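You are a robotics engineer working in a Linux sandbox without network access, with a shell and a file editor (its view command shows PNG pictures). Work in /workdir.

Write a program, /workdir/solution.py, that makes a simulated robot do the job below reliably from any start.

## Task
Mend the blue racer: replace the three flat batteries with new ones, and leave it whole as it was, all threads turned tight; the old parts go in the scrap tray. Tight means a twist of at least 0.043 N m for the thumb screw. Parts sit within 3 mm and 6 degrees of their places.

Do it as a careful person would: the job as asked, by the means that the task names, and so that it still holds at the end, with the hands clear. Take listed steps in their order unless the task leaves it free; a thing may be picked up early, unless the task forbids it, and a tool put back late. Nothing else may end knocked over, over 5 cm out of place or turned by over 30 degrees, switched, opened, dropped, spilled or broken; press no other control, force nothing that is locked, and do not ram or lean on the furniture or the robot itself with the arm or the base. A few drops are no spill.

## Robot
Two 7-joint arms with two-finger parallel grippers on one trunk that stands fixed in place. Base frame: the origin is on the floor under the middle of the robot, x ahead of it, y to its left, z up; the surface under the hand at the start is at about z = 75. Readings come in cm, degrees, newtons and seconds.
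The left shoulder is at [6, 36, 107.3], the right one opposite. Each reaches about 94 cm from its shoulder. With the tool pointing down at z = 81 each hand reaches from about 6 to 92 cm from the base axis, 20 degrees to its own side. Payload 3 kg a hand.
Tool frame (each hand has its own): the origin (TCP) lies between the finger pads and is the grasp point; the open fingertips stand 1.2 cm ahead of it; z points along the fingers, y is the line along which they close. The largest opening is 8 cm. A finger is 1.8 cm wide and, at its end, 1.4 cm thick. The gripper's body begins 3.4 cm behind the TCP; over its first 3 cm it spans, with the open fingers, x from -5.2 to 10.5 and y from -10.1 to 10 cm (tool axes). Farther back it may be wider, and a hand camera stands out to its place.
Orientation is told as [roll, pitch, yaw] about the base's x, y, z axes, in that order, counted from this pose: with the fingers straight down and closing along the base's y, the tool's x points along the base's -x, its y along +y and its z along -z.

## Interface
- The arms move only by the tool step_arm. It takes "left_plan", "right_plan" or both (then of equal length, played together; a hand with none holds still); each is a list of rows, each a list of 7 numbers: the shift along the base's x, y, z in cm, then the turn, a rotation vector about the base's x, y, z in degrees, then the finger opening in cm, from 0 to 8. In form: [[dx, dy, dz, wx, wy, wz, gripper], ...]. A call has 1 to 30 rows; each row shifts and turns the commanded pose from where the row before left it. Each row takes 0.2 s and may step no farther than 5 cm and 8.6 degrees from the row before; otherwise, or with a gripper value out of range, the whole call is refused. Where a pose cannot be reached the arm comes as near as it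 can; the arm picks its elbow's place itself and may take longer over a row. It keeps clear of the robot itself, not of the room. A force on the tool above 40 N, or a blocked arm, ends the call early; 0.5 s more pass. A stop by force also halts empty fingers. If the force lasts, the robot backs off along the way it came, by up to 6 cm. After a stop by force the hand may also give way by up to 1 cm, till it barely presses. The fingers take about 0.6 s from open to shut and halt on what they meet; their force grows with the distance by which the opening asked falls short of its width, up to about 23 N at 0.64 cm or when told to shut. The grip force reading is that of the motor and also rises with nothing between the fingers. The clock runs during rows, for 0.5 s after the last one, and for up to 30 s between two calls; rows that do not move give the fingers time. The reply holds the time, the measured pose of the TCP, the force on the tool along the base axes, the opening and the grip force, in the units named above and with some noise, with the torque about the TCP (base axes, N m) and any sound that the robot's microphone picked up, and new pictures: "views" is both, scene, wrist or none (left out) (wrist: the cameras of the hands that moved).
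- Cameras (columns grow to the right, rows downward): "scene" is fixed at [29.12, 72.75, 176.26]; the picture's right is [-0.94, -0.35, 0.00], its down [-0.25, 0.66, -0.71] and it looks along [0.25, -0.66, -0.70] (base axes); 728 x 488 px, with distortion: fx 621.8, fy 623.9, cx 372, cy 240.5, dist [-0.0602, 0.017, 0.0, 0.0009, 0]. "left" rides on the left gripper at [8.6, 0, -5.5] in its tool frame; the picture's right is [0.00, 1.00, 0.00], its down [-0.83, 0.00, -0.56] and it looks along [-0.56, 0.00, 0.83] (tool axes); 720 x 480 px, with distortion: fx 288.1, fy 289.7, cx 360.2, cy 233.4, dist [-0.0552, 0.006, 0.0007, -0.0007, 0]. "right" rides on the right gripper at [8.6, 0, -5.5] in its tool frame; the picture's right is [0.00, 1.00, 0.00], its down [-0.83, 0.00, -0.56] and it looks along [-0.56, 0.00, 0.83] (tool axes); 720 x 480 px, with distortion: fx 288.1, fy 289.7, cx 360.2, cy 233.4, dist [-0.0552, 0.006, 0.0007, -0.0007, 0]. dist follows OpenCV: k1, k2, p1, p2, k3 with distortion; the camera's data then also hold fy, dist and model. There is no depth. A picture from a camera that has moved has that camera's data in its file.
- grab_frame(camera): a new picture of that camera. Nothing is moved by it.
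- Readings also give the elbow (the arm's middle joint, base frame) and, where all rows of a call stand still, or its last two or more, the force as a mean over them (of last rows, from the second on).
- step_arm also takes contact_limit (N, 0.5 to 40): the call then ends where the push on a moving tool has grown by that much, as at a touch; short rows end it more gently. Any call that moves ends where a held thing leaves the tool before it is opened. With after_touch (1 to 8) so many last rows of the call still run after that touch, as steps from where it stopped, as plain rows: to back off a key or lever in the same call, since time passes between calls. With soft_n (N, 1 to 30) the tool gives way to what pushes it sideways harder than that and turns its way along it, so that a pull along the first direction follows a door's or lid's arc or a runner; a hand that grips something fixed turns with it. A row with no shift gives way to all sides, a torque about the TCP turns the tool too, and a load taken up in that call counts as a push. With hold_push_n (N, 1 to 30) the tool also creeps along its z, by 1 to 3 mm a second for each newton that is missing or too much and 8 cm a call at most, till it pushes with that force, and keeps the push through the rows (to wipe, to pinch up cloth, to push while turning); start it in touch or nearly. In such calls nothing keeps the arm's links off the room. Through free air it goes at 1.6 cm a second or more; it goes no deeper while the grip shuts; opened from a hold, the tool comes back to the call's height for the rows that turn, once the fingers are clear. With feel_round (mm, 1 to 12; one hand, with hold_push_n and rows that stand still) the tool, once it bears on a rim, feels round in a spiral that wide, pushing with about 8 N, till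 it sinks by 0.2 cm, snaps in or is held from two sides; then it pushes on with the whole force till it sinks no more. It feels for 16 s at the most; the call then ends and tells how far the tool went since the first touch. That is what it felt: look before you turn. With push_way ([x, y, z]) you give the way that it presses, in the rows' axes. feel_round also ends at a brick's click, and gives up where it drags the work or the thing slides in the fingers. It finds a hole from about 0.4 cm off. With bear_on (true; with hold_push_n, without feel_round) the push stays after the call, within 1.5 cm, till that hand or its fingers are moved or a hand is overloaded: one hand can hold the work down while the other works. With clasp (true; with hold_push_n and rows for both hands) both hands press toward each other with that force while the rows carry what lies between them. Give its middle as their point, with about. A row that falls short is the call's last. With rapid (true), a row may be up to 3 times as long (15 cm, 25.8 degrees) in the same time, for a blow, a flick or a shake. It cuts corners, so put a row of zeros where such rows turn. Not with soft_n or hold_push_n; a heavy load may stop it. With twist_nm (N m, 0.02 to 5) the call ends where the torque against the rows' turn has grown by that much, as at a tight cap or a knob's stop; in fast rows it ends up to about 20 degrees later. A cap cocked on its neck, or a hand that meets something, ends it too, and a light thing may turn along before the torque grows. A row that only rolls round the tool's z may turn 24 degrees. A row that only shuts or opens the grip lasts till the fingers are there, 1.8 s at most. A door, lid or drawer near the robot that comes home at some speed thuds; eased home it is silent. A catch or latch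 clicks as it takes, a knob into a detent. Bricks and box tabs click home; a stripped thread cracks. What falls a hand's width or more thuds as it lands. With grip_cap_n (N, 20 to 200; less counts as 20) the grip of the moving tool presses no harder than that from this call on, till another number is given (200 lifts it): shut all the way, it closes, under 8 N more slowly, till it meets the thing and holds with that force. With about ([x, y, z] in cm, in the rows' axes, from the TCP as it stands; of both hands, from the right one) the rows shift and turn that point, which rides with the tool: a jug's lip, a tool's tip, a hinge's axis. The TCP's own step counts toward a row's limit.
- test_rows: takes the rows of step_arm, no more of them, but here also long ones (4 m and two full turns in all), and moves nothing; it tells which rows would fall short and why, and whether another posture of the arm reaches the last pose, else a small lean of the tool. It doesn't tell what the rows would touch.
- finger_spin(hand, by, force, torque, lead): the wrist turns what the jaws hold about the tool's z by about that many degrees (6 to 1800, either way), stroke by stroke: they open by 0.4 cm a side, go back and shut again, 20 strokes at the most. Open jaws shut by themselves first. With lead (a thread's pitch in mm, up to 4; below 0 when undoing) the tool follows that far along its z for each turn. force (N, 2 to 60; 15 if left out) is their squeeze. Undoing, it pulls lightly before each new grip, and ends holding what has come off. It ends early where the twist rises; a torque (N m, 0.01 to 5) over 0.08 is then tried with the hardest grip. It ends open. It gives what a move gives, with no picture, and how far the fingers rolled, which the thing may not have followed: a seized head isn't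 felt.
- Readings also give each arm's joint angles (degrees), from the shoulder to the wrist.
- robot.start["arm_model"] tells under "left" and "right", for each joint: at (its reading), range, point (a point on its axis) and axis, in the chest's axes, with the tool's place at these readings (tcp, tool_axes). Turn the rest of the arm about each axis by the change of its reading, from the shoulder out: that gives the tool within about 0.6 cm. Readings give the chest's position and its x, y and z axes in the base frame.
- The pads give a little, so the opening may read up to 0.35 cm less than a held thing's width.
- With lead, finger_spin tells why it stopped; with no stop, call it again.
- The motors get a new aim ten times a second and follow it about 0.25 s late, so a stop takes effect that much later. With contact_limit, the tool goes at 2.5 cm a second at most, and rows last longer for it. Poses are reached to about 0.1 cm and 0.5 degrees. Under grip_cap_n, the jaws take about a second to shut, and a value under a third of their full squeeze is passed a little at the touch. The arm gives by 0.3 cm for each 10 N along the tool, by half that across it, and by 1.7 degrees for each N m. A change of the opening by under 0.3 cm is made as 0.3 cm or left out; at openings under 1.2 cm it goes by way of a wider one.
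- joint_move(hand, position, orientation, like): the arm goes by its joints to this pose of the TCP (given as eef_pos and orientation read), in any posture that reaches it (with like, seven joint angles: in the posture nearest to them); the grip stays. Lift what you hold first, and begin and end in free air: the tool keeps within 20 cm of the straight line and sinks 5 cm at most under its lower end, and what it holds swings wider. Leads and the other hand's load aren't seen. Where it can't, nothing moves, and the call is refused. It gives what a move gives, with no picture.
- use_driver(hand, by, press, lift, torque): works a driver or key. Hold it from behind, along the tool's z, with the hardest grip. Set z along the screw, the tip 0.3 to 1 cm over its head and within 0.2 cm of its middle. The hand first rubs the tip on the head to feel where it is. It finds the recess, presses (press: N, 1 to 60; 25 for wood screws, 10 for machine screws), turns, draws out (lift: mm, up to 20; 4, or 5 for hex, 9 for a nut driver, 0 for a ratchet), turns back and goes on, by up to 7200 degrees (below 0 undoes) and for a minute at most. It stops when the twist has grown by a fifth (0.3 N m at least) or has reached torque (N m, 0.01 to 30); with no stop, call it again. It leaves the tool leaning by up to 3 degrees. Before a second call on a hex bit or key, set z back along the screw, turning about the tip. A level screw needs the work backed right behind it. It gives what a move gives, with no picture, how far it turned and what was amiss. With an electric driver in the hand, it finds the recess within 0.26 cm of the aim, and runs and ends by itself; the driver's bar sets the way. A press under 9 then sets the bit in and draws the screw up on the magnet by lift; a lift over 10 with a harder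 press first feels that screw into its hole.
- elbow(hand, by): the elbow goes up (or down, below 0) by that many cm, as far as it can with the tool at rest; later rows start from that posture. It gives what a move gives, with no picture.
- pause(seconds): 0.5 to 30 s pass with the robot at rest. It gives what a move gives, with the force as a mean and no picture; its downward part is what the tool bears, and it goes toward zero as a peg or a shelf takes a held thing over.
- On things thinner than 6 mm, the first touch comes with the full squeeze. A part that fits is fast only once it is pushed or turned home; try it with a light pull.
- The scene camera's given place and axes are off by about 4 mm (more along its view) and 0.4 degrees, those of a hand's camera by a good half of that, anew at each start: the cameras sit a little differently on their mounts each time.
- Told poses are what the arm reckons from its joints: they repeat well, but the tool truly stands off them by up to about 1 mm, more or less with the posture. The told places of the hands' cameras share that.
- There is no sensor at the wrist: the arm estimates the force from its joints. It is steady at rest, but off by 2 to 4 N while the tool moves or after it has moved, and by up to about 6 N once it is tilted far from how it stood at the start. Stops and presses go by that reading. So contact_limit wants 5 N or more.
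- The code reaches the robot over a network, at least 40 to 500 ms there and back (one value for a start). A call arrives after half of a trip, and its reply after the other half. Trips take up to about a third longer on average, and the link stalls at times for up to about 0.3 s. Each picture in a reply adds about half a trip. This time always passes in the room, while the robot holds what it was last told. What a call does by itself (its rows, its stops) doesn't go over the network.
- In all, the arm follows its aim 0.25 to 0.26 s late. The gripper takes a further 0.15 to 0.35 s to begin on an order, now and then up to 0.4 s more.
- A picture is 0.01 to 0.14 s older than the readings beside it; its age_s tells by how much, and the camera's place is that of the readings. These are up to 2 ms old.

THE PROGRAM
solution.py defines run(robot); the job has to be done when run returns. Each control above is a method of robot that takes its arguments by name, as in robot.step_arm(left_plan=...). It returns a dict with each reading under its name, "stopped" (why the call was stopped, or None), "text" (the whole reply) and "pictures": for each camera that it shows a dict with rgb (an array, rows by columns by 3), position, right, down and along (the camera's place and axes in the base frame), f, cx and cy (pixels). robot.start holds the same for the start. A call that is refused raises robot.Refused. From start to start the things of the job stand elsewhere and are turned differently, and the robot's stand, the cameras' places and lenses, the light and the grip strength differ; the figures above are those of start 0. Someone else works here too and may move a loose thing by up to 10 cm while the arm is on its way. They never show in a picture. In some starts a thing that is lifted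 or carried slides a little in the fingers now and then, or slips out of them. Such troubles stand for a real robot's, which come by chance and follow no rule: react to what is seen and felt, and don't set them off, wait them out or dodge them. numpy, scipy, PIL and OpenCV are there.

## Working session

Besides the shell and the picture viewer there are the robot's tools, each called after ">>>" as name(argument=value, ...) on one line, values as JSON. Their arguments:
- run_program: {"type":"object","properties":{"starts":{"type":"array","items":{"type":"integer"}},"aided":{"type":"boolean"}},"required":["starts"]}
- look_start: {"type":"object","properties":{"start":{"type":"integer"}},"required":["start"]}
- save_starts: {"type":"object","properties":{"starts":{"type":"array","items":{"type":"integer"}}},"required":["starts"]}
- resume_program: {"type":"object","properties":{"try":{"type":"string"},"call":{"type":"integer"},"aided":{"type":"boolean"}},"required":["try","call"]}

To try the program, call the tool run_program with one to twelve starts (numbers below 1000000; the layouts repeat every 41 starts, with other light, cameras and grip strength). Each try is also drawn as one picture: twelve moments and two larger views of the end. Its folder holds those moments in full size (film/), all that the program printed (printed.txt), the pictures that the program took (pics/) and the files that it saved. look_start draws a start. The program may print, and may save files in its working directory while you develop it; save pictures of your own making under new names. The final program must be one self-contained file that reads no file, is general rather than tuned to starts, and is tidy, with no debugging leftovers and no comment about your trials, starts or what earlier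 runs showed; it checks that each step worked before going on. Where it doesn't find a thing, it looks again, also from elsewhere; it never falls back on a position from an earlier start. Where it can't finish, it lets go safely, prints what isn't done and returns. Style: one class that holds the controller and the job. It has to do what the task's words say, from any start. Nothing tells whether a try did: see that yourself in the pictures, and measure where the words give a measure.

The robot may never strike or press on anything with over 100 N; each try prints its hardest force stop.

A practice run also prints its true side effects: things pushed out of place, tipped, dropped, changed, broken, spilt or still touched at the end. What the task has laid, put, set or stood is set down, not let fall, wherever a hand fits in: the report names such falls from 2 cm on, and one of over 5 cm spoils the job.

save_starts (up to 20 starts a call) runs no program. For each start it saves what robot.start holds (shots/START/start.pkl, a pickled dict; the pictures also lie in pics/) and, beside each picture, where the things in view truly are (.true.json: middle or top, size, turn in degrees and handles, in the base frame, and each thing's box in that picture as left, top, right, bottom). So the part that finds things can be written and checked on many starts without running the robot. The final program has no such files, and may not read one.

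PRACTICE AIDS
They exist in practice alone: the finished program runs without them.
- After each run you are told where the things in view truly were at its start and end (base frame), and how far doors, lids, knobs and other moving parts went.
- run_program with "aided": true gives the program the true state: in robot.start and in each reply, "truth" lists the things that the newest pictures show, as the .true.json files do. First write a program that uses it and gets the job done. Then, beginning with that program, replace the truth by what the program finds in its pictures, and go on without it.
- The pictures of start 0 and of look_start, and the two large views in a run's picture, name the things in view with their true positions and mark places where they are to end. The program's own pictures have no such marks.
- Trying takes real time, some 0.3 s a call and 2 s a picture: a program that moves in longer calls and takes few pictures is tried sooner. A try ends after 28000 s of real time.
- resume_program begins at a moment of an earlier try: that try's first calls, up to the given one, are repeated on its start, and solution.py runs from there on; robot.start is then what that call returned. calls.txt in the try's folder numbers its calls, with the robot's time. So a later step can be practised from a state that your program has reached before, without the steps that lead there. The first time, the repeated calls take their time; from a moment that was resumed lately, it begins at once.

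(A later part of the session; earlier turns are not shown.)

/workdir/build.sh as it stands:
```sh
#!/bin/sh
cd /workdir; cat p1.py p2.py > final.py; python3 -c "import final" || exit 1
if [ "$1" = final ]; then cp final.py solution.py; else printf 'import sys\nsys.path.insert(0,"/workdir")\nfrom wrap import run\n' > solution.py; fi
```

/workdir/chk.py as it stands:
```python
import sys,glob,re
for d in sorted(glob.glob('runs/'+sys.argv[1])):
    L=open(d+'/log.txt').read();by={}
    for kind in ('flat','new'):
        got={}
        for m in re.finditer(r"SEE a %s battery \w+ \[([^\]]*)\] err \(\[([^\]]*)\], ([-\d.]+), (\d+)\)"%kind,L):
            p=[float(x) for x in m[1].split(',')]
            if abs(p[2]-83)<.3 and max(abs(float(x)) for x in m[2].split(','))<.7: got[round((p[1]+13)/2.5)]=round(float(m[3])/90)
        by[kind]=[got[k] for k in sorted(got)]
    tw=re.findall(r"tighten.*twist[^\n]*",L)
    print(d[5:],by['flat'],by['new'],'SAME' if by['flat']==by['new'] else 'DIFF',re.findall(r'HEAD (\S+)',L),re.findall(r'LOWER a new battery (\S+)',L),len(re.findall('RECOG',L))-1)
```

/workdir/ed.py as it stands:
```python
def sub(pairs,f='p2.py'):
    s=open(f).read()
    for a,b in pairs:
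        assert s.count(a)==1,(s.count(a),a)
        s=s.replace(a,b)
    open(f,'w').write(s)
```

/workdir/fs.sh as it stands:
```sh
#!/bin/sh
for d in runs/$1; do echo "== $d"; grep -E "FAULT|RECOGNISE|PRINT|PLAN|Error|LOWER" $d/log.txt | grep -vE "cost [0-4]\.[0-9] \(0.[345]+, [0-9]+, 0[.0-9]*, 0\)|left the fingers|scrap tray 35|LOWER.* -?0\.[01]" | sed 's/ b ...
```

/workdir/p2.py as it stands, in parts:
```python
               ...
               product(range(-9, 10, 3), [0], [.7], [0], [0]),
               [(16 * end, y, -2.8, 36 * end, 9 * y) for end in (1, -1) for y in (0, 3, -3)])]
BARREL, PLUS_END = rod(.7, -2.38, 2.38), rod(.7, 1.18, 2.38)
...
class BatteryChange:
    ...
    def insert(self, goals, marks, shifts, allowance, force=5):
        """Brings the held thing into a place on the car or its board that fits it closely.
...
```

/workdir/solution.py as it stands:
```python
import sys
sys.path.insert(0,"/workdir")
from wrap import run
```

```bash
cd /workdir && cat > /tmp/e.py <<'E'
import sys; sys.path.insert(0,'/workdir')
from ed import sub
sub([("[(16 * end, y, -2.8, 36 * end, 9 * y) for end in (1, -1) for y in (0, 3, -3)])]",
     "[(x * end, y, z, pitch * end, 9 * y) for end in (1, -1) for y in (0, 3, -3)\n                for x, z, pitch in ((16, -2.8, 36), (17, -3, 29))])]")], f='p2.py')
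E
python3 /tmp/e.py && ./build.sh && echo '{"scenario":"cover2","n":6,"seed":1,"short":1,"xs":[3,20]}' > cfg.json; grep -l "PLAN the cover" runs/04[138]*/log.txt runs/050*/log.txt | while read f; do echo $f $(grep "SEE the cover" $f | head -1 | cut -c1-70) $(grep CAL $f | head -1 | sed 's/.*\] \[/[/'); done | awk '{print $1,$6,$7,$(NF-4),$(NF-3)}' | head -40
```

```text
runs/041_start10/log.txt [66.19, -8.91, [63.24, 11.95,
runs/041_start28/log.txt [76.22, -18.57, [73.23, 1.97,
runs/041_start29/log.txt [75.81, -13.67, [73.25, 7.0,
runs/041_start30/log.txt [81.56, 23.09, [78.36, 1.93,
runs/041_start31/log.txt [71.22, -13.81, [68.18, 6.95,
runs/041_start32/log.txt [71.1, -23.56, [68.25, -2.97,
runs/041_start33/log.txt [66.34, -13.62, [63.28, 6.98,
runs/041_start34/log.txt [76.2, -23.48, [73.19, -2.88,
runs/041_start35/log.txt [81.71, 23.07, [78.3, 1.94,
runs/041_start36/log.txt [80.54, -23.45, [78.26, -2.95,
runs/043_start37/log.txt [75.61, -13.62, [73.28, 6.99,
runs/043_start38/log.txt [76.53, 33.08, [73.2, 12.01,
runs/043_start39/log.txt [76.26, -13.61, [73.21, 7.06,
runs/043_start40/log.txt [81.33, -28.44, [78.3, -7.93,
runs/043_start42/log.txt [81.76, 23.18, [78.34, 1.95,
runs/043_start43/log.txt [71.18, -28.48, [68.22, -7.95,
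runs/043_start44/log.txt [76.14, -23.57, [73.17, -3.07,
runs/043_start45/log.txt [71.29, -8.46, [68.21, 12.1,
runs/043_start46/log.txt [71.13, -23.58, [68.21, -3.05,
runs/043_start47/log.txt [65.6, -23.56, [63.32, -3.01,
runs/043_start48/log.txt [66.23, -18.53, [63.17, 2.1,
runs/043_start49/log.txt [76.29, -13.58, [73.25, 7.04,
runs/048_start53/log.txt [65.83, -13.39, [63.3, 7.12,
runs/048_start54/log.txt [81.39, -28.6, [78.39, -8.06,
runs/048_start55/log.txt [66.2, -13.7, [63.24, 7.0,
runs/048_start56/log.txt [81.69, 33.04, [78.24, 12.0,
runs/048_start57/log.txt [66.24, -18.72, [63.27, 1.94,
runs/048_start58/log.txt [71.3, -23.45, [68.33, -2.97,
runs/048_start59/log.txt [71.39, -13.65, [68.3, 7.03,
runs/048_start60/log.txt [71.6, -13.74, [68.24, 7.01,
runs/048_start61/log.txt [76.93, -13.5, [73.32, 7.09,
runs/048_start62/log.txt [81.33, -23.55, [78.29, -2.97,
runs/048_start63/log.txt [81.26, -23.6, [78.24, -2.97,
runs/048_start64/log.txt [66.09, -8.58, [63.32, 12.01,
runs/050_start205/log.txt [75.76, -28.65, [73.28, -7.98,
```

>>> run_program(starts=[30,35,38,56], aided=true)

```text
start 30: the program ran to its end; ended at 847 s after 366 calls; force stops 0; side effects: none; picture: runs/053_start30/film.png
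truly, at the start (base frame, cm): fresh battery middle [69.3, -14.7, 77.7], turned -90.0 degrees; fresh battery middle [69.3, -18.5, 77.7], turned -90.0 degrees; fresh battery middle [69.3, -22.3, 77.7], turned -90.0 degrees; cell cover middle [78.3, 1.1, 83.6], turned -90.0 degrees; thumb screw middle [78.3, -3.9, 83.5], turned -90.0 degrees; rally scrap top [70.5, 22.7, 76.8], turned -90.0 degrees; scrap tray middle [70.5, 22.7, 77.9], turned -90.0 degrees; blue racer middle [78.3, 1.8, 80.5], turned -90.0 degrees; battery job board middle [75.5, 2.0, 78.6], turned -90.0 degrees
truly, at the end (base frame, cm): fresh battery middle [69.3, -15.0, 77.7], turned -89.0 degrees; fresh battery middle [69.4, -18.8, 77.7], turned -89.0 degrees; fresh battery middle [69.4, -22.6, 77.7], turned -89.0 degrees; cell cover middle [77.6, 24.7, 76.9], turned 93.0 degrees; thumb screw middle [66.8, -8.8, 77.7], turned -97.0 degrees; flat battery middle [77.9, 4.4, 83.0], turned -89.0 degrees; flat battery middle [77.9, 1.9, 83.0], turned 91.0 degrees; flat battery middle [78.0, -0.6, 83.0], turned -89.0 degrees; rally scrap top [69.6, 22.5, 76.8], turned -90.0 degrees; scrap tray middle [69.6, 22.5, 77.9], turned -90.0 degrees; screwdriver middle [94.2, 26.3, 75.8], turned -70.0 degrees; blue racer middle [77.9, 1.8, 80.5], turned -89.0 degrees; battery job board middle [75.1, 1.8, 78.6], turned -89.0 degrees; test button middle [100.0, 12.0, 77.0], slid to -0.0 (shut 0.0, open 0.3); battery tester middle [104.0, 12.0, 76.5], turned -90.0 degrees; duster middle [94.0, 48.0, 75.3], its own corners [[85.4, 54.5, 75.1], [85.4, 53.9, 75.3], [85.8, 54.0, 75.4], [86.2, 54.3, 75.6]], 27% lying open
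truly, parts that move: test button slides from 0 (shut) to 3 (open) mm: -0 at the start, -0 to -0 on the way, -0 at the end; tester spring slides from 0 (shut) to 3 (open) mm: -0 at the start, -0 to -0 on the way, -0 at the end; tester needle turns from 0 (shut) to 85 (open) degrees: 0 at the start, 0 to 0 on the way, 0 at the end; charger switch slides from 0 (shut) to 14 (open) mm: 0 at the start, 0 to 0 on the way, 0 at the end; green box lid turns from 0 (shut) to 115 (open) degrees: -0 at the start, -0 to -0 on the way, -0 at the end

L 9.8 0 ([22.9, 0.0, -5.9], 91.0, 174) R 
L 10.8 0 ([22.8, 0.8, -6.2], 93.0, 180) R 
L 3.3 1 ([22.8, 0.8, -6.2], 93.0, 180) R 
L 17.2 1 ([22.8, 0.8, -6.2], 93.0, 180) R 
L 5.3 0 ([22.8, 0.8, -6.2], 93.0, 180) R 
L 12.6 0 ([22.8, 0.8, -6.2], 93.0, 180) R t 846.4 MB 297

start 35: the program ran to its end; ended at 1042 s after 565 calls; force stops 0; side effects: none; picture: runs/053_start35/film.png
truly, at the start (base frame, cm): fresh battery middle [69.3, -14.7, 77.7], turned -90.0 degrees; fresh battery middle [69.3, -18.5, 77.7], turned -90.0 degrees; fresh battery middle [69.3, -22.3, 77.7], turned -90.0 degrees; cell cover middle [78.3, 1.1, 83.6], turned -90.0 degrees; thumb screw middle [78.3, -3.9, 83.5], turned -90.0 degrees; rally scrap top [70.5, 22.7, 76.8], turned -90.0 degrees; scrap tray middle [70.5, 22.7, 77.9], turned -90.0 degrees; blue racer middle [78.3, 1.8, 80.5], turned -90.0 degrees; battery job board middle [75.5, 2.0, 78.6], turned -90.0 degrees; blue racer leaflet middle [100.0, -20.2, 88.3], turned -92.0 degrees
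truly, at the end (base frame, cm): fresh battery middle [69.3, -14.7, 77.7], turned -90.0 degrees; fresh battery middle [69.3, -18.5, 77.7], turned -90.0 degrees; fresh battery middle [69.3, -22.3, 77.7], turned -90.0 degrees; cell cover middle [81.8, 24.5, 76.9], turned 90.0 degrees; thumb screw middle [67.1, -8.6, 77.7], turned -67.0 degrees; flat battery middle [78.3, 4.5, 83.0], turned -90.0 degrees; flat battery middle [78.3, 2.0, 83.0], turned 90.0 degrees; flat battery middle [78.4, -0.5, 83.0], turned -89.0 degrees; rally scrap top [70.5, 22.7, 76.8], turned -90.0 degrees; scrap tray middle [70.5, 22.7, 77.9], turned -90.0 degrees; screwdriver middle [94.2, 26.3, 75.8], turned -70.0 degrees; test button middle [100.0, 12.0, 77.0], slid to -0.0 (shut 0.0, open 0.3); blue racer middle [78.3, 1.8, 80.5], turned -90.0 degrees; duster middle [94.0, 48.0, 75.3], its own corners [[85.4, 54.5, 75.1], [85.4, 53.9, 75.3], [85.8, 54.0, 75.4], [86.2, 54.4, 75.6]], 27% lying open; battery job board middle [75.5, 2.0, 78.6], turned -90.0 degrees; battery tester middle [104.0, 12.0, 76.5], turned -90.0 degrees
truly, parts that move: test button slides from 0 (shut) to 3 (open) mm: -0 at the start, -0 to -0 on the way, -0 at the end; tester spring slides from 0 (shut) to 3 (open) mm: -0 at the start, -0 to -0 on the way, -0 at the end; tester needle turns from 0 (shut) to 85 (open) degrees: 0 at the start, 0 to 0 on the way, 0 at the end; charger switch slides from 0 (shut) to 14 (open) mm: 0 at the start, 0 to 0 on the way, 0 at the end; green box lid turns from 0 (shut) to 115 (open) degrees: -0 at the start, -0 to -0 on the way, -0 at the end

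L 14.5 0 ([16.5, 0.1, -2.7], -93.0, 37) R 
L 18.5 0 ([17.9, -0.5, -3.3], -91.0, 30) R 
L 17.5 1 ([15.3, -0.1, -2.4], -90.0, 42) R 
L 9.5 0 ([7.5, 0.1, 0.8], -90.0, 4) R 
L 13.0 1 ([9.8, -0.0, 0.5], -90.0, 0) R 
L 9.4 1 ([5.8, -0.0, 0.8], -90.0, 3) R t 1042.0 MB 307

start 38: the program ran to its end; ended at 1131 s after 504 calls; force stops 0; side effects: none; picture: runs/053_start38/film.png
truly, at the start (base frame, cm): fresh battery middle [64.3, -4.7, 77.7], turned -90.0 degrees; fresh battery middle [64.3, -8.5, 77.7], turned -90.0 degrees; fresh battery middle [64.3, -12.3, 77.7], turned -90.0 degrees; cell cover middle [73.3, 11.1, 83.6], turned -90.0 degrees; thumb screw middle [73.3, 6.1, 83.5], turned -90.0 degrees; rally scrap top [65.5, 32.7, 76.8], turned -90.0 degrees; scrap tray middle [65.5, 32.7, 77.9], turned -90.0 degrees; blue racer middle [73.3, 11.8, 80.5], turned -90.0 degrees; battery job board middle [70.5, 12.0, 78.6], turned -90.0 degrees; blue racer leaflet middle [96.7, -7.7, 88.3], turned -90.0 degrees
truly, at the end (base frame, cm): fresh battery middle [64.3, -4.7, 77.7], turned -90.0 degrees; fresh battery middle [64.3, -8.5, 77.7], turned -90.0 degrees; fresh battery middle [64.3, -12.3, 77.7], turned -90.0 degrees; cell cover middle [76.7, 32.6, 76.9], turned -90.0 degrees; thumb screw middle [61.9, 1.5, 77.7], turned -143.0 degrees; flat battery middle [73.2, 14.5, 83.0], turned -90.0 degrees; flat battery middle [73.2, 12.0, 83.0], turned 90.0 degrees; flat battery middle [73.2, 9.5, 83.0], turned -90.0 degrees; rally scrap top [65.5, 32.7, 76.8], turned -90.0 degrees; scrap tray middle [65.5, 32.7, 77.9], turned -90.0 degrees; screwdriver middle [89.2, 36.3, 75.8], turned -70.0 degrees; blue racer middle [73.3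, 11.8, 80.5], turned -90.0 degrees; test button middle [95.0, 22.0, 77.0], slid to -0.0 (shut 0.0, open 0.3); battery job board middle [70.5, 12.0, 78.6], turned -90.0 degrees; battery tester middle [99.0, 22.0, 76.5], turned -90.0 degrees; tester needle middle [101.2, 22.8, 76.9], turned to 0.0 degrees (shut 0.0, open 85.0)
truly, parts that move: test button slides from 0 (shut) to 3 (open) mm: -0 at the start, -0 to -0 on the way, -0 at the end; tester spring slides from 0 (shut) to 3 (open) mm: -0 at the start, -0 to -0 on the way, -0 at the end; tester needle turns from 0 (shut) to 85 (open) degrees: 0 at the start, 0 to 0 on the way, 0 at the end; charger switch slides from 0 (shut) to 14 (open) mm: 0 at the start, 0 to 0 on the way, 0 at the end; green box lid turns from 0 (shut) to 115 (open) degrees: -0 at the start, -0 to -0 on the way, -0 at the end; front charger spring slides from 0 (shut) to 3 (open) mm: -0 at the start, -0 to -0 on the way, -0 at the end

L 9.6 1 ([9.7, 0.0, 0.5], -90.0, 0) R 
L 18.0 0 ([17.2, -0.7, -3.2], -94.0, 31) R 
L 17.8 0 ([21.9, -3.4, -6.2], 90.0, 0) R 
L 19.2 0 ([21.3, -0.5, -6.2], 88.0, 0) R 
L 5.6 0 ([6.5, 0.0, 0.9], -90.0, 4) R 
L 3.2 1 ([1.4, -0.1, 0.9], -90.0, 4) R t 1131.3 MB 306

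start 56: the program ran to its end; ended at 1066 s after 550 calls; force stops 0; side effects: none; picture: runs/053_start56/film.png
truly, at the start (base frame, cm): fresh battery middle [69.3, -4.7, 77.7], turned -90.0 degrees; fresh battery middle [69.3, -8.5, 77.7], turned -90.0 degrees; fresh battery middle [69.3, -12.3, 77.7], turned -90.0 degrees; cell cover middle [78.3, 11.1, 83.6], turned -90.0 degrees; thumb screw middle [78.3, 6.1, 83.5], turned -90.0 degrees; rally scrap top [70.5, 32.7, 76.8], turned -90.0 degrees; scrap tray middle [70.5, 32.7, 77.9], turned -90.0 degrees
truly, at the end (base frame, cm): fresh battery middle [69.3, -4.7, 77.7], turned -90.0 degrees; fresh battery middle [69.3, -8.5, 77.7], turned -90.0 degrees; fresh battery middle [69.3, -12.3, 77.7], turned -90.0 degrees; cell cover middle [81.7, 32.3, 76.9], turned -90.0 degrees; thumb screw middle [67.1, 1.4, 77.7], turned -144.0 degrees; flat battery middle [78.3, 14.5, 83.0], turned -90.0 degrees; flat battery middle [78.3, 12.0, 83.0], turned 90.0 degrees; flat battery middle [78.3, 9.5, 83.0], turned -90.0 degrees; rally scrap top [70.5, 32.7, 76.8], turned -90.0 degrees; scrap tray middle [70.5, 32.7, 77.9], turned -90.0 degrees; screwdriver middle [94.2, 36.3, 75.8], turned -70.0 degrees; test button middle [100.0, 22.0, 77.0], slid to -0.0 (shut 0.0, open 0.3); blue racer middle [78.3, 11.8, 80.5], turned -90.0 degrees; battery job board middle [75.5, 12.0, 78.6], turned -90.0 degrees; battery tester middle [104.0, 22.0, 76.5], turned -90.0 degrees; tester needle middle [106.2, 22.8, 76.9], turned to 0.0 degrees (shut 0.0, open 85.0)
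truly, parts that move: test button slides from 0 (shut) to 3 (open) mm: -0 at the start, -0 to -0 on the way, -0 at the end; tester spring slides from 0 (shut) to 3 (open) mm: -0 at the start, -0 to -0 on the way, -0 at the end; tester needle turns from 0 (shut) to 85 (open) degrees: 0 at the start, 0 to 0 on the way, 0 at the end; charger switch slides from 0 (shut) to 14 (open) mm: 0 at the start, 0 to 0 on the way, 0 at the end; front charger spring slides from 0 (shut) to 3 (open) mm: -0 at the start, -0 to -0 on the way, -0 at the end

L 5.6 0 ([5.9, -0.1, 0.8], -90.0, 3) R 
L 4.2 1 ([2.7, 0.0, 0.8], -90.0, 3) R 
L 16.9 0 ([17.3, -0.3, -3.2], -93.0, 31) R 
L 14.8 0 ([15.9, -1.0, -2.5], -96.0, 40) R 
L 19.5 1 ([19.1, -0.1, -3.6], -90.0, 26) R 
L 5.8 0 ([7.5, -0.6, 0.8], -90.0, 4) R t 1066.0 MB 307
```

```bash
cd /workdir && rm cfg.json && ./build.sh && awk 'length>100' final.py | wc -l
```

```text
0
```

>>> run_program(starts=[65,66,67,68,69,70,71,72,73,74,75,76], aided=true)

```text
start 65: the program ran to its end; ended at 1113 s after 521 calls; force stops 0; side effects: none; picture: runs/054_start65/film.png
truly, at the start (base frame, cm): fresh battery middle [59.3, -14.7, 77.7], turned -90.0 degrees; fresh battery middle [59.3, -18.5, 77.7], turned -90.0 degrees; fresh battery middle [59.3, -22.3, 77.7], turned -90.0 degrees; cell cover middle [68.3, 1.1, 83.6], turned -90.0 degrees; thumb screw middle [68.3, -3.9, 83.5], turned -90.0 degrees; rally scrap top [60.5, 22.7, 76.8], turned -90.0 degrees; scrap tray middle [60.5, 22.7, 77.9], turned -90.0 degrees; blue racer middle [68.3, 1.8, 80.5], turned -90.0 degrees; battery job board middle [65.5, 2.0, 78.6], turned -90.0 degrees; blue racer leaflet middle [90.0, -15.0, 88.3], turned -92.0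 degrees
truly, at the end (base frame, cm): cell cover middle [68.3, 1.0, 83.6], turned -90.0 degrees; thumb screw middle [68.4, -4.0, 83.5], turned -42.0 degrees; flat battery middle [62.4, 22.9, 77.5], turned -1.0 degrees; flat battery middle [59.8, 22.8, 77.5], turned 179.0 degrees; flat battery middle [58.0, 22.9, 77.5], turned 0.0 degrees; rally scrap top [60.5, 22.8, 76.8], turned -90.0 degrees; scrap tray middle [60.5, 22.8, 77.9], turned -90.0 degrees
truly, parts that move: test button slides from 0 (shut) to 3 (open) mm: -0 at the start, -0 to -0 on the way, -0 at the end; tester spring slides from 0 (shut) to 3 (open) mm: -0 at the start, -0 to -0 on the way, -0 at the end; tester needle turns from 0 (shut) to 85 (open) degrees: 0 at the start, 0 to 0 on the way, 0 at the end; green box lid turns from 0 (shut) to 115 (open) degrees: -0 at the start, -0 to -0 on the way, -0 at the end; charger switch slides from 0 (shut) to 14 (open) mm: 0 at the start, 0 to 0 on the way, 0 at the end
c519 The racer is mended.
t 1112.9 MB 245

start 66: the program ran to its end; ended at 1034 s after 503 calls; force stops 0; side effects: none; picture: runs/054_start66/film.png
truly, at the start (base frame, cm): fresh battery middle [59.3, -19.7, 77.7], turned -90.0 degrees; fresh battery middle [59.3, -23.5, 77.7], turned -90.0 degrees; fresh battery middle [59.3, -27.3, 77.7], turned -90.0 degrees; cell cover middle [68.3, -3.9, 83.6], turned -90.0 degrees; thumb screw middle [68.3, -8.9, 83.5], turned -90.0 degrees; rally scrap top [60.5, 17.7, 76.8], turned -90.0 degrees; blue racer middle [68.3, -3.2, 80.5], turned -90.0 degrees; scrap tray middle [60.5, 17.7, 77.9], turned -90.0 degrees; battery job board middle [65.5, -3.0, 78.6], turned -90.0 degrees; screwdriver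 middle [84.2, 21.3, 75.8], turned -70.0 degrees; test button middle [90.0, 7.0, 77.0], slid to -0.0 (shut 0.0, open 0.3); battery tester middle [94.0, 7.0, 76.5], turned -90.0 degrees; blue racer leaflet middle [90.7, -23.3, 88.3], turned -89.0 degrees
truly, at the end (base frame, cm): cell cover middle [68.3, -3.9, 83.6], turned -91.0 degrees; thumb screw middle [68.2, -8.9, 83.5], turned -75.0 degrees; flat battery middle [62.0, 17.9, 77.5], turned 0.0 degrees; flat battery middle [59.7, 17.8, 77.5], turned 180.0 degrees; flat battery middle [57.8, 17.9, 77.5], turned -1.0 degrees; rally scrap top [60.5, 17.8, 76.8], turned -90.0 degrees; scrap tray middle [60.5, 17.8, 77.9], turned -90.0 degrees
truly, parts that move: test button slides from 0 (shut) to 3 (open) mm: -0 at the start, -0 to -0 on the way, -0 at the end; tester spring slides from 0 (shut) to 3 (open) mm: -0 at the start, -0 to -0 on the way, -0 at the end; tester needle turns from 0 (shut) to 85 (open) degrees: 0 at the start, 0 to 0 on the way, 0 at the end; green box lid turns from 0 (shut) to 115 (open) degrees: -0 at the start, -0 to -0 on the way, -0 at the end; charger switch slides from 0 (shut) to 14 (open) mm: 0 at the start, 0 to 0 on the way, 0 at the end
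c501 The racer is mended.
t 1033.5 MB 246

start 67: the program ran to its end; ended at 939 s after 492 calls; force stops 0; side effects: none; picture: runs/054_start67/film.png
truly, at the start (base frame, cm): fresh battery middle [69.3, -9.7, 77.7], turned -90.0 degrees; fresh battery middle [69.3, -13.5, 77.7], turned -90.0 degrees; fresh battery middle [69.3, -17.3, 77.7], turned -90.0 degrees; cell cover middle [78.3, 6.1, 83.6], turned -90.0 degrees; thumb screw middle [78.3, 1.1, 83.5], turned -90.0 degrees; rally scrap top [70.5, 27.7, 76.8], turned -90.0 degrees; scrap tray middle [70.5, 27.7, 77.9], turned -90.0 degrees; blue racer middle [78.3, 6.8, 80.5], turned -90.0 degrees; battery job board middle [75.5, 7.0, 78.6], turned -90.0 degrees
truly, at the end (base frame, cm): cell cover middle [78.2, 6.3, 83.6], turned -90.0 degrees; thumb screw middle [78.2, 1.3, 83.5], turned -37.0 degrees; flat battery middle [71.8, 27.8, 77.5], turned -1.0 degrees; flat battery middle [67.9, 27.8, 77.5], turned -179.0 degrees; flat battery middle [69.6, 27.9, 77.5], turned 3.0 degrees; rally scrap top [70.5, 27.8, 76.8], turned -90.0 degrees; scrap tray middle [70.5, 27.8, 77.9], turned -90.0 degrees
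truly, parts that move: test button slides from 0 (shut) to 3 (open) mm: -0 at the start, -0 to -0 on the way, -0 at the end; tester spring slides from 0 (shut) to 3 (open) mm: -0 at the start, -0 to -0 on the way, -0 at the end; tester needle turns from 0 (shut) to 85 (open) degrees: 0 at the start, 0 to 0 on the way, 0 at the end; charger switch slides from 0 (shut) to 14 (open) mm: 0 at the start, 0 to 0 on the way, 0 at the end; green box lid turns from 0 (shut) to 115 (open) degrees: -0 at the start, -0 to -0 on the way, -0 at the end
c490 The racer is mended.
t 939.0 MB 242

start 68: the program ran to its end; ended at 1050 s after 551 calls; force stops 0; side effects: none; picture: runs/054_start68/film.png
truly, at the start (base frame, cm): fresh battery middle [64.3, -24.7, 77.7], turned -90.0 degrees; fresh battery middle [64.3, -28.5, 77.7], turned -90.0 degrees; fresh battery middle [64.3, -32.3, 77.7], turned -90.0 degrees; cell cover middle [73.3, -8.9, 83.6], turned -90.0 degrees; thumb screw middle [73.3, -13.9, 83.5], turned -90.0 degrees; rally scrap top [65.5, 12.7, 76.8], turned -90.0 degrees; scrap tray middle [65.5, 12.7, 77.9], turned -90.0 degrees; blue racer middle [73.3, -8.2, 80.5], turned -90.0 degrees; screwdriver middle [89.2, 16.3, 75.8], turned -70.0 degrees; battery job board middle [70.5, -8.0, 78.6], turned -90.0 degrees
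truly, at the end (base frame, cm): cell cover middle [73.3, -9.0, 83.6], turned -90.0 degrees; thumb screw middle [73.4, -14.0, 83.5], turned -21.0 degrees; flat battery middle [64.8, 12.7, 77.5], turned 180.0 degrees; flat battery middle [66.8, 12.6, 77.5], turned 180.0 degrees; flat battery middle [63.2, 12.6, 77.5], turned -177.0 degrees; rally scrap top [65.6, 12.7, 76.8], turned -90.0 degrees
truly, parts that move: test button slides from 0 (shut) to 3 (open) mm: -0 at the start, -0 to -0 on the way, -0 at the end; tester spring slides from 0 (shut) to 3 (open) mm: -0 at the start, -0 to -0 on the way, -0 at the end; tester needle turns from 0 (shut) to 85 (open) degrees: 0 at the start, 0 to 0 on the way, 0 at the end; charger switch slides from 0 (shut) to 14 (open) mm: 0 at the start, 0 to 0 on the way, 0 at the end; green box lid turns from 0 (shut) to 115 (open) degrees: -0 at the start, -0 to -0 on the way, -0 at the end
c383 a new battery does not lie in its slot
c549 The racer is mended.
t 1049.9 MB 272

start 69: the program ran to its end; ended at 1071 s after 522 calls; force stops 0; side effects: none; picture: runs/054_start69/film.png
truly, at the start (base frame, cm): fresh battery middle [64.3, -14.7, 77.7], turned -90.0 degrees; fresh battery middle [64.3, -18.5, 77.7], turned -90.0 degrees; fresh battery middle [64.3, -22.3, 77.7], turned -90.0 degrees; cell cover middle [73.3, 1.1, 83.6], turned -90.0 degrees; thumb screw middle [73.3, -3.9, 83.5], turned -90.0 degrees; rally scrap top [65.5, 22.7, 76.8], turned -90.0 degrees; scrap tray middle [65.5, 22.7, 77.9], turned -90.0 degrees; blue racer middle [73.3, 1.8, 80.5], turned -90.0 degrees; battery job board middle [70.5, 2.0, 78.6], turned -90.0 degrees; screwdriver middle [89.2, 26.3,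 75.8], turned -70.0 degrees
truly, at the end (base frame, cm): fresh battery middle [73.4, 4.4, 83.0], turned -90.0 degrees; cell cover middle [73.3, 1.0, 83.6], turned -90.0 degrees; thumb screw middle [73.3, -4.0, 83.5], turned -44.0 degrees; flat battery middle [67.1, 22.7, 77.5], turned 0.0 degrees; flat battery middle [62.8, 22.8, 77.5], turned -180.0 degrees; flat battery middle [64.5, 22.7, 77.5], turned 1.0 degrees; rally scrap top [65.5, 22.7, 76.8], turned -90.0 degrees; scrap tray middle [65.5, 22.7, 77.9], turned -90.0 degrees
truly, parts that move: test button slides from 0 (shut) to 3 (open) mm: -0 at the start, -0 to -0 on the way, -0 at the end; tester spring slides from 0 (shut) to 3 (open) mm: -0 at the start, -0 to -0 on the way, -0 at the end; tester needle turns from 0 (shut) to 85 (open) degrees: 0 at the start, 0 to 0 on the way, 0 at the end; charger switch slides from 0 (shut) to 14 (open) mm: 0 at the start, 0 to 0 on the way, 0 at the end; green box lid turns from 0 (shut) to 115 (open) degrees: -0 at the start, -0 to -0 on the way, -0 at the end
c520 The racer is mended.
t 1071.3 MB 246

start 70: the program ran to its end; ended at 1073 s after 518 calls; force stops 0; side effects: none; picture: runs/054_start70/film.png
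truly, at the start (base frame, cm): fresh battery middle [64.3, -9.7, 77.7], turned -90.0 degrees; fresh battery middle [64.3, -13.5, 77.7], turned -90.0 degrees; fresh battery middle [64.3, -17.3, 77.7], turned -90.0 degrees; cell cover middle [73.3, 6.1, 83.6], turned -90.0 degrees; thumb screw middle [73.3, 1.1, 83.5], turned -90.0 degrees; rally scrap top [65.5, 27.7, 76.8], turned -90.0 degrees; scrap tray middle [65.5, 27.7, 77.9], turned -90.0 degrees; blue racer middle [73.3, 6.8, 80.5], turned -90.0 degrees; battery job board middle [70.5, 7.0, 78.6], turned -90.0 degrees
truly, at the end (base frame, cm): cell cover middle [73.3, 6.1, 83.6], turned -90.0 degrees; thumb screw middle [73.3, 1.1, 83.5], turned -44.0 degrees; flat battery middle [66.4, 27.9, 77.5], turned -1.0 degrees; flat battery middle [63.0, 27.8, 77.5], turned -180.0 degrees; flat battery middle [64.5, 27.9, 77.5], turned 1.0 degrees; rally scrap top [65.6, 27.8, 76.8], turned -90.0 degrees; scrap tray middle [65.6, 27.8, 77.9], turned -90.0 degrees
truly, parts that move: test button slides from 0 (shut) to 3 (open) mm: -0 at the start, -0 to -0 on the way, -0 at the end; tester spring slides from 0 (shut) to 3 (open) mm: -0 at the start, -0 to -0 on the way, -0 at the end; tester needle turns from 0 (shut) to 85 (open) degrees: 0 at the start, 0 to 0 on the way, 0 at the end; charger switch slides from 0 (shut) to 14 (open) mm: 0 at the start, 0 to 0 on the way, 0 at the end; green box lid turns from 0 (shut) to 115 (open) degrees: -0 at the start, -0 to -0 on the way, -0 at the end; front charger spring slides from 0 (shut) to 3 (open) mm: -0 at the start, -0 to -0 on the way, -0 at the end
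c516 The racer is mended.
t 1072.7 MB 243

start 71: the program ran to its end; ended at 1011 s after 522 calls; force stops 0; side effects: none; picture: runs/054_start71/film.png
truly, at the start (base frame, cm): fresh battery middle [69.3, -14.7, 77.7], turned -90.0 degrees; fresh battery middle [69.3, -18.5, 77.7], turned -90.0 degrees; fresh battery middle [69.3, -22.3, 77.7], turned -90.0 degrees; cell cover middle [78.3, 1.1, 83.6], turned -90.0 degrees; thumb screw middle [78.3, -3.9, 83.5], turned -90.0 degrees; rally scrap top [70.5, 22.7, 76.8], turned -90.0 degrees; scrap tray middle [70.5, 22.7, 77.9], turned -90.0 degrees; blue racer middle [78.3, 1.8, 80.5], turned -90.0 degrees; battery job board middle [75.5, 2.0, 78.6], turned -90.0 degrees
truly, at the end (base frame, cm): cell cover middle [78.4, 1.1, 83.6], turned -90.0 degrees; thumb screw middle [78.3, -3.9, 83.5], turned -15.0 degrees; flat battery middle [72.2, 22.7, 77.5], turned 0.0 degrees; flat battery middle [69.7, 22.7, 77.5], turned -180.0 degrees; flat battery middle [67.8, 22.7, 77.5], turned 3.0 degrees; rally scrap top [70.5, 22.7, 76.8], turned -90.0 degrees
truly, parts that move: test button slides from 0 (shut) to 3 (open) mm: -0 at the start, -0 to -0 on the way, -0 at the end; tester spring slides from 0 (shut) to 3 (open) mm: -0 at the start, -0 to -0 on the way, -0 at the end; tester needle turns from 0 (shut) to 85 (open) degrees: 0 at the start, 0 to 0 on the way, 0 at the end; charger switch slides from 0 (shut) to 14 (open) mm: 0 at the start, 0 to 0 on the way, 0 at the end; green box lid turns from 0 (shut) to 115 (open) degrees: -0 at the start, -0 to -0 on the way, -0 at the end
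c520 The racer is mended.
t 1011.1 MB 247

start 72: the program ran to its end; ended at 1104 s after 507 calls; force stops 0; side effects: none; picture: runs/054_start72/film.png
truly, at the start (base frame, cm): fresh battery middle [59.3, -9.7, 77.7], turned -90.0 degrees; fresh battery middle [59.3, -13.5, 77.7], turned -90.0 degrees; fresh battery middle [59.3, -17.3, 77.7], turned -90.0 degrees; cell cover middle [68.3, 6.1, 83.6], turned -90.0 degrees; thumb screw middle [68.3, 1.1, 83.5], turned -90.0 degrees; rally scrap top [60.5, 27.7, 76.8], turned -90.0 degrees; scrap tray middle [60.5, 27.7, 77.9], turned -90.0 degrees; blue racer middle [68.3, 6.8, 80.5], turned -90.0 degrees; battery job board middle [65.5, 7.0, 78.6], turned -90.0 degrees
truly, at the end (base frame, cm): cell cover middle [68.4, 6.0, 83.6], turned -90.0 degrees; thumb screw middle [68.4, 1.0, 83.5], turned -39.0 degrees; flat battery middle [58.0, 28.0, 77.5], turned 0.0 degrees; flat battery middle [62.0, 27.8, 77.5], turned -180.0 degrees; flat battery middle [59.6, 27.7, 77.5], turned 1.0 degrees; rally scrap top [60.6, 27.7, 76.8], turned -90.0 degrees; scrap tray middle [60.6, 27.7, 77.9], turned -90.0 degrees
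truly, parts that move: test button slides from 0 (shut) to 3 (open) mm: -0 at the start, -0 to -0 on the way, -0 at the end; tester spring slides from 0 (shut) to 3 (open) mm: -0 at the start, -0 to -0 on the way, -0 at the end; tester needle turns from 0 (shut) to 85 (open) degrees: 0 at the start, 0 to 0 on the way, 0 at the end; charger switch slides from 0 (shut) to 14 (open) mm: 0 at the start, 0 to 0 on the way, 0 at the end; green box lid turns from 0 (shut) to 115 (open) degrees: -0 at the start, -0 to -0 on the way, -0 at the end
c505 The racer is mended.
t 1103.7 MB 247

start 73: the program ran to its end; ended at 939 s after 520 calls; force stops 0; side effects: none; picture: runs/054_start73/film.png
truly, at the start (base frame, cm): fresh battery middle [59.3, -19.7, 77.7], turned -90.0 degrees; fresh battery middle [59.3, -23.5, 77.7], turned -90.0 degrees; fresh battery middle [59.3, -27.3, 77.7], turned -90.0 degrees; cell cover middle [68.3, -3.9, 83.6], turned -90.0 degrees; thumb screw middle [68.3, -8.9, 83.5], turned -90.0 degrees; rally scrap top [60.5, 17.7, 76.8], turned -90.0 degrees; scrap tray middle [60.5, 17.7, 77.9], turned -90.0 degrees; blue racer middle [68.3, -3.2, 80.5], turned -90.0 degrees; screwdriver middle [84.2, 21.3, 75.8], turned -70.0 degrees; battery job board middle [65.5, -3.0, 78.6], turned -90.0 degrees; test button middle [90.0, 7.0, 77.0], slid to -0.0 (shut 0.0, open 0.3); battery tester middle [94.0, 7.0, 76.5], turned -90.0 degrees; duster middle [84.0, 43.0, 75.3], its own corners [[75.4, 49.5, 75.1], [75.4, 48.9, 75.3], [75.8, 49.0, 75.4], [76.2, 49.3, 75.6]], 27% lying open; charger switch middle [100.0, 24.4, 77.9], slid to 0.0 (shut 0.0, open 1.4)
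truly, at the end (base frame, cm): cell cover middle [68.3, -3.9, 83.6], turned -90.0 degrees; thumb screw middle [68.2, -8.9, 83.5], turned -55.0 degrees; flat battery middle [62.5, 17.9, 77.5], turned 180.0 degrees; flat battery middle [59.9, 17.9, 77.5], turned 180.0 degrees; flat battery middle [58.0, 17.9, 77.5], turned 0.0 degrees; rally scrap top [60.6, 17.8, 76.8], turned -90.0 degrees; scrap tray middle [60.6, 17.8, 77.9], turned -90.0 degrees
truly, parts that move: test button slides from 0 (shut) to 3 (open) mm: -0 at the start, -0 to -0 on the way, -0 at the end; charger switch slides from 0 (shut) to 14 (open) mm: 0 at the start, 0 to 0 on the way, 0 at the end; tester spring slides from 0 (shut) to 3 (open) mm: -0 at the start, -0 to -0 on the way, -0 at the end; tester needle turns from 0 (shut) to 85 (open) degrees: 0 at the start, 0 to 0 on the way, 0 at the end; green box lid turns from 0 (shut) to 115 (open) degrees: -0 at the start, -0 to -0 on the way, -0 at the end
c518 The racer is mended.
t 938.6 MB 243

start 74: the program ran to its end; ended at 1333 s after 652 calls; force stops 0; side effects: none; picture: runs/054_start74/film.png
truly, at the start (base frame, cm): fresh battery middle [54.3, -9.7, 77.7], turned -90.0 degrees; fresh battery middle [54.3, -13.5, 77.7], turned -90.0 degrees; fresh battery middle [54.3, -17.3, 77.7], turned -90.0 degrees; cell cover middle [63.3, 6.1, 83.6], turned -90.0 degrees; thumb screw middle [63.3, 1.1, 83.5], turned -90.0 degrees; rally scrap top [55.5, 27.7, 76.8], turned -90.0 degrees; scrap tray middle [55.5, 27.7, 77.9], turned -90.0 degrees; blue racer middle [63.3, 6.8, 80.5], turned -90.0 degrees; battery job board middle [60.5, 7.0, 78.6], turned -90.0 degrees; blue racer leaflet middle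 [85.1, -10.2, 88.3], turned -91.0 degrees
truly, at the end (base frame, cm): cell cover middle [63.3, 6.1, 83.6], turned -91.0 degrees; thumb screw middle [63.2, 1.1, 83.5], turned 58.0 degrees; flat battery middle [56.7, 27.8, 77.5], turned 0.0 degrees; flat battery middle [54.7, 27.9, 77.5], turned 180.0 degrees; flat battery middle [52.9, 27.9, 77.5], turned 0.0 degrees; rally scrap top [55.6, 27.8, 76.8], turned -90.0 degrees; scrap tray middle [55.6, 27.8, 77.9], turned -90.0 degrees
truly, parts that move: test button slides from 0 (shut) to 3 (open) mm: -0 at the start, -0 to -0 on the way, -0 at the end; tester spring slides from 0 (shut) to 3 (open) mm: -0 at the start, -0 to -0 on the way, -0 at the end; tester needle turns from 0 (shut) to 85 (open) degrees: 0 at the start, 0 to 0 on the way, 0 at the end; charger switch slides from 0 (shut) to 14 (open) mm: 0 at the start, 0 to 0 on the way, 0 at the end; green box lid turns from 0 (shut) to 115 (open) degrees: -0 at the start, -0 to -0 on the way, -0 at the end
c137 the thumb screw left the fingers
c650 The racer is mended.
t 1332.6 MB 299

start 75: the program ran to its end; ended at 1021 s after 527 calls; force stops 0; side effects: none; picture: runs/054_start75/film.png
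truly, at the start (base frame, cm): fresh battery middle [64.3, -19.7, 77.7], turned -90.0 degrees; fresh battery middle [64.3, -23.5, 77.7], turned -90.0 degrees; fresh battery middle [64.3, -27.3, 77.7], turned -90.0 degrees; cell cover middle [73.3, -3.9, 83.6], turned -90.0 degrees; thumb screw middle [73.3, -8.9, 83.5], turned -90.0 degrees; rally scrap top [65.5, 17.7, 76.8], turned -90.0 degrees; scrap tray middle [65.5, 17.7, 77.9], turned -90.0 degrees; blue racer middle [73.3, -3.2, 80.5], turned -90.0 degrees; battery job board middle [70.5, -3.0, 78.6], turned -90.0 degrees; screwdriver middle [89.2, 21.3, 75.8], turned -70.0 degrees
truly, at the end (base frame, cm): cell cover middle [73.3, -3.9, 83.6], turned -90.0 degrees; thumb screw middle [73.3, -8.9, 83.5], turned -51.0 degrees; flat battery middle [67.2, 17.9, 77.5], turned -180.0 degrees; flat battery middle [64.6, 17.9, 77.5], turned 0.0 degrees; flat battery middle [62.9, 17.9, 77.5], turned -180.0 degrees; rally scrap top [65.6, 17.8, 76.8], turned -90.0 degrees
truly, parts that move: test button slides from 0 (shut) to 3 (open) mm: -0 at the start, -0 to -0 on the way, -0 at the end; tester spring slides from 0 (shut) to 3 (open) mm: -0 at the start, -0 to -0 on the way, -0 at the end; tester needle turns from 0 (shut) to 85 (open) degrees: 0 at the start, 0 to 0 on the way, 0 at the end; green box lid turns from 0 (shut) to 115 (open) degrees: -0 at the start, -0 to -0 on the way, -0 at the end; charger switch slides from 0 (shut) to 14 (open) mm: 0 at the start, 0 to 0 on the way, 0 at the end
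c411 the cover left the fingers
c525 The racer is mended.
t 1021.1 MB 289

start 76: the program ran to its end; ended at 1171 s after 503 calls; force stops 0; side effects: none; picture: runs/054_start76/film.png
truly, at the start (base frame, cm): fresh battery middle [69.3, -14.7, 77.7], turned -90.0 degrees; fresh battery middle [69.3, -18.5, 77.7], turned -90.0 degrees; fresh battery middle [69.3, -22.3, 77.7], turned -90.0 degrees; cell cover middle [78.3, 1.1, 83.6], turned -90.0 degrees; thumb screw middle [78.3, -3.9, 83.5], turned -90.0 degrees; rally scrap top [70.5, 22.7, 76.8], turned -90.0 degrees; scrap tray middle [70.5, 22.7, 77.9], turned -90.0 degrees; blue racer middle [78.3, 1.8, 80.5], turned -90.0 degrees; battery job board middle [75.5, 2.0, 78.6], turned -90.0 degrees
truly, at the end (base frame, cm): cell cover middle [78.3, 1.0, 83.6], turned -91.0 degrees; thumb screw middle [78.2, -3.9, 83.5], turned -69.0 degrees; flat battery middle [68.2, 22.7, 77.5], turned -1.0 degrees; flat battery middle [72.1, 22.7, 77.5], turned -180.0 degrees; flat battery middle [69.6, 22.7, 77.5], turned -1.0 degrees; rally scrap top [70.5, 22.7, 76.8], turned -90.0 degrees
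truly, parts that move: test button slides from 0 (shut) to 3 (open) mm: -0 at the start, -0 to -0 on the way, -0 at the end; tester spring slides from 0 (shut) to 3 (open) mm: -0 at the start, -0 to -0 on the way, -0 at the end; tester needle turns from 0 (shut) to 85 (open) degrees: 0 at the start, 0 to 0 on the way, 0 at the end; charger switch slides from 0 (shut) to 14 (open) mm: 0 at the start, 0 to 0 on the way, 0 at the end; green box lid turns from 0 (shut) to 115 (open) degrees: -0 at the start, -0 to -0 on the way, -0 at the end
c501 The racer is mended.
t 1171.2 MB 246
```

```bash
cd /workdir && python3 chk.py '054*'; ./fs.sh '054_start68' 40; ./fs.sh '054_start74' 60; ./fs.sh '054_start75' 40
```

```text
054_start65 [-1, 1, -1] [-1, 1, -1] SAME ['1.35', '1.78', '1.44', '1.37'] ['-0.04', '-0.07', '-0.06'] 0
054_start66 [-1, 1, -1] [-1, 1, -1] SAME ['1.37', '1.77', '1.42', '1.36'] ['0.08', '-0.09', '-0.16'] 0
054_start67 [-1, 1, -1] [-1, 1, -1] SAME ['1.37', '1.8', '1.44', '1.37'] ['-0.03', '-0.06', '-0.13'] 0
054_start68 [-1, 1, -1] [-1, 1, -1] SAME ['1.35', '1.78', '1.45', '1.37'] ['-0.06', '-0.11', '-0.37', '-0.08'] 1
054_start69 [-1, 1, -1] [-1, 1, -1] SAME ['1.36', '1.77', '1.44', '1.34'] ['-0.01', '-0.13', '-0.02'] 0
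054_start70 [-1, 1, -1] [-1, 1, -1] SAME ['1.35', '1.77', '1.45', '1.37'] ['-0.14', '-0.1', '-0.06'] 0
054_start71 [-1, 1, -1] [-1, 1, -1] SAME ['1.35', '1.79', '1.46', '1.38'] ['-0.06', '-0.08', '0.0'] 0
054_start72 [-1, 1, -1] [-1, 1, -1] SAME ['1.34', '1.79', '1.44', '1.36'] ['-0.21', '-0.12', '-0.02'] 0
054_start73 [-1, 1, -1] [-1, 1, -1] SAME ['1.38', '1.78', '1.44', '1.36'] ['-0.13', '-0.1', '-0.13'] 0
054_start74 [-1, 1, -1] [-1, 1, -1] SAME ['1.36', '1.8', '1.45', '1.38'] ['-0.2', '-0.11', '0.0'] 5
054_start75 [-1, 1, -1] [-1, 1, -1] SAME ['1.37', '1.78', '1.46', '1.36'] ['-0.1', '-0.25', '-0.13'] 1
054_start76 [-1, 1, -1] [-1, 1, -1] SAME ['1.35', '1.77', '1.44', '1.35'] ['-0.04', '-0.07', '-0.14'] 0
== runs/054_start68
 PLAN flat right [73.2,-10.4,84.6,90.0,0.0] cost 12.8 (-0.3,90,0,0)
 PLAN flat right [73.2,-7.9,84.6,90.0,0.0] cost 13.9 (-0.3,90,0,0)
 PLAN flat right [73.2,-5.4,84.6,90.0,0.0] cost 22.5 (-0.3,90,0,0)
 LOWER flat 0.22
c383 new does not lie in its slot
 REC new 19 0.79 [-2,0,0,-93,-11] err [-0.0,0.0,0.0]
 PLAN new right [73.2,-10.5,84.4,87.1,0.0] cost 23.4 (-0.3,90,0,0)
 LOWER new -0.37
c549 The racer is mended.
== runs/054_start74
 REC 19 0.95 [-10,7,-6,-90,-180] err [-0.0,-0.0,0.0]
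 PLAN DRAG right [52.1,-1.5,79.9,75.0,-40.0] 8 [-2.4,-2.4,0.0] cost 76.0
 REC 19 0.94 [-11,7,-6,-51,90] err [0.0,-0.1,0.0]
 PLAN right [55.8,-3.7,78.2,209.4,12.0] cost 23.0 (0.1,0,0,-10)
 REC 19 1.06 [-22,-3,-6,178,90] err [-0.0,-0.0,0.0]
 PLAN right [66.3,-15.1,78.1,88.5,-32.0] cost 10.9 (0.1,0,0,0)
 REC 19 1.04 [8,12,-6,91,58] err [0.1,-0.0,-0.0]
 PLAN left [50.7,14.4,77.9,0.8,0.0] cost 12.6 (0.5,0,0,0)
 REC 19 0.95 [-10,11,-5,-90,0] err [-0.0,-0.0,0.1]
 PLAN flat right [63.2,4.4,84.6,90.0,0.0] cost 12.7 (-0.3,90,0,0)
 PLAN flat right [63.2,6.9,84.6,90.0,0.0] cost 13.0 (-0.3,90,0,0)
 PLAN flat right [63.2,9.4,84.6,90.0,0.0] cost 14.0 (-0.3,90,0,0)
 LOWER new -0.2
c650 The racer is mended.
== runs/054_start75
 PLAN flat right [73.3,-5.5,84.6,89.7,0.0] cost 12.9 (-0.3,90,0,0)
 PLAN flat right [73.3,-3.0,84.6,89.7,0.0] cost 12.9 (-0.3,90,0,0)
 PLAN flat right [73.3,-0.5,84.6,89.7,0.0] cost 13.7 (-0.3,90,0,0)
 LOWER new -0.25
 REC cover 19 0.97 [-20,-3,-6,0,0] err [0.1,-0.0,0.1]
 PLAN cover right [76.3,-23.6,77.8,-90.5,8.0] cost 11.8 (0.3,0,0,0)
 LOWER cover 0.2
c525 The racer is mended.
```

```bash
cd /workdir && ls v | head -80; ls runs/054_start65 | head; ls runs/054_start65/film; cat runs/054_start65/printed.txt | tail -5
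```

```text
a.png
b.png
calls.txt
cases.pkl
film
film.png
fits.pkl
log.txt
pics
printed.txt
solution.py
00_0s.png
01_42s.png
02_86s.png
03_129s.png
04_191s.png
05_269s.png
06_371s.png
07_514s.png
08_710s.png
09_831s.png
10_975s.png
11_1113s.png
c519 The racer is mended.
t 1112.9 MB 245
```

View /workdir/runs/054_start74/film.png

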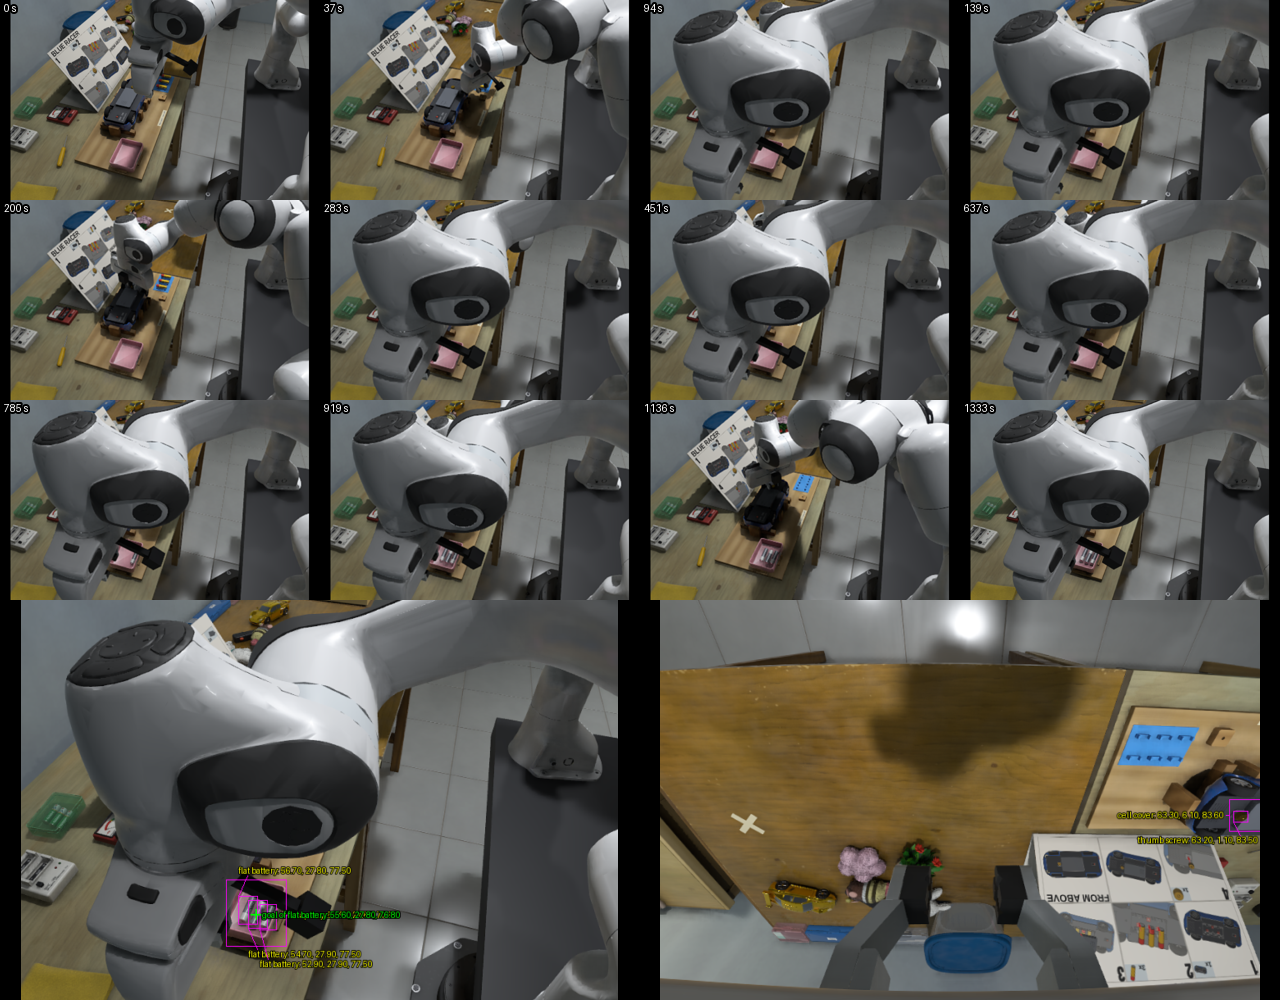

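```bash
cd /workdir && python3 -c "
from PIL import Image
import glob
im=Image.open('runs/054_start74/film/00_0s.png');print(im.size)
w,h=im.size
im.crop((int(w*.13),int(h*.08),int(w*.45),int(h*.58))).rotate(-38,Image.BICUBIC,expand=True).resize((1000,1000),Image.LANCZOS).save('v/a.png')
"; ls runs/054_start74/pics | head -20; ls runs/054_start74/pics | wc -l
```

```text
(640, 400)
000_left.json
000_left.png
000_right.json
000_right.png
000_scene.json
000_scene.png
005_left.json
005_left.png
007_left.json
007_left.png
011_left.json
011_left.png
014_left.json
014_left.png
016_left.json
016_left.png
019_left.json
019_left.png
021_left.json
021_left.png
248
```

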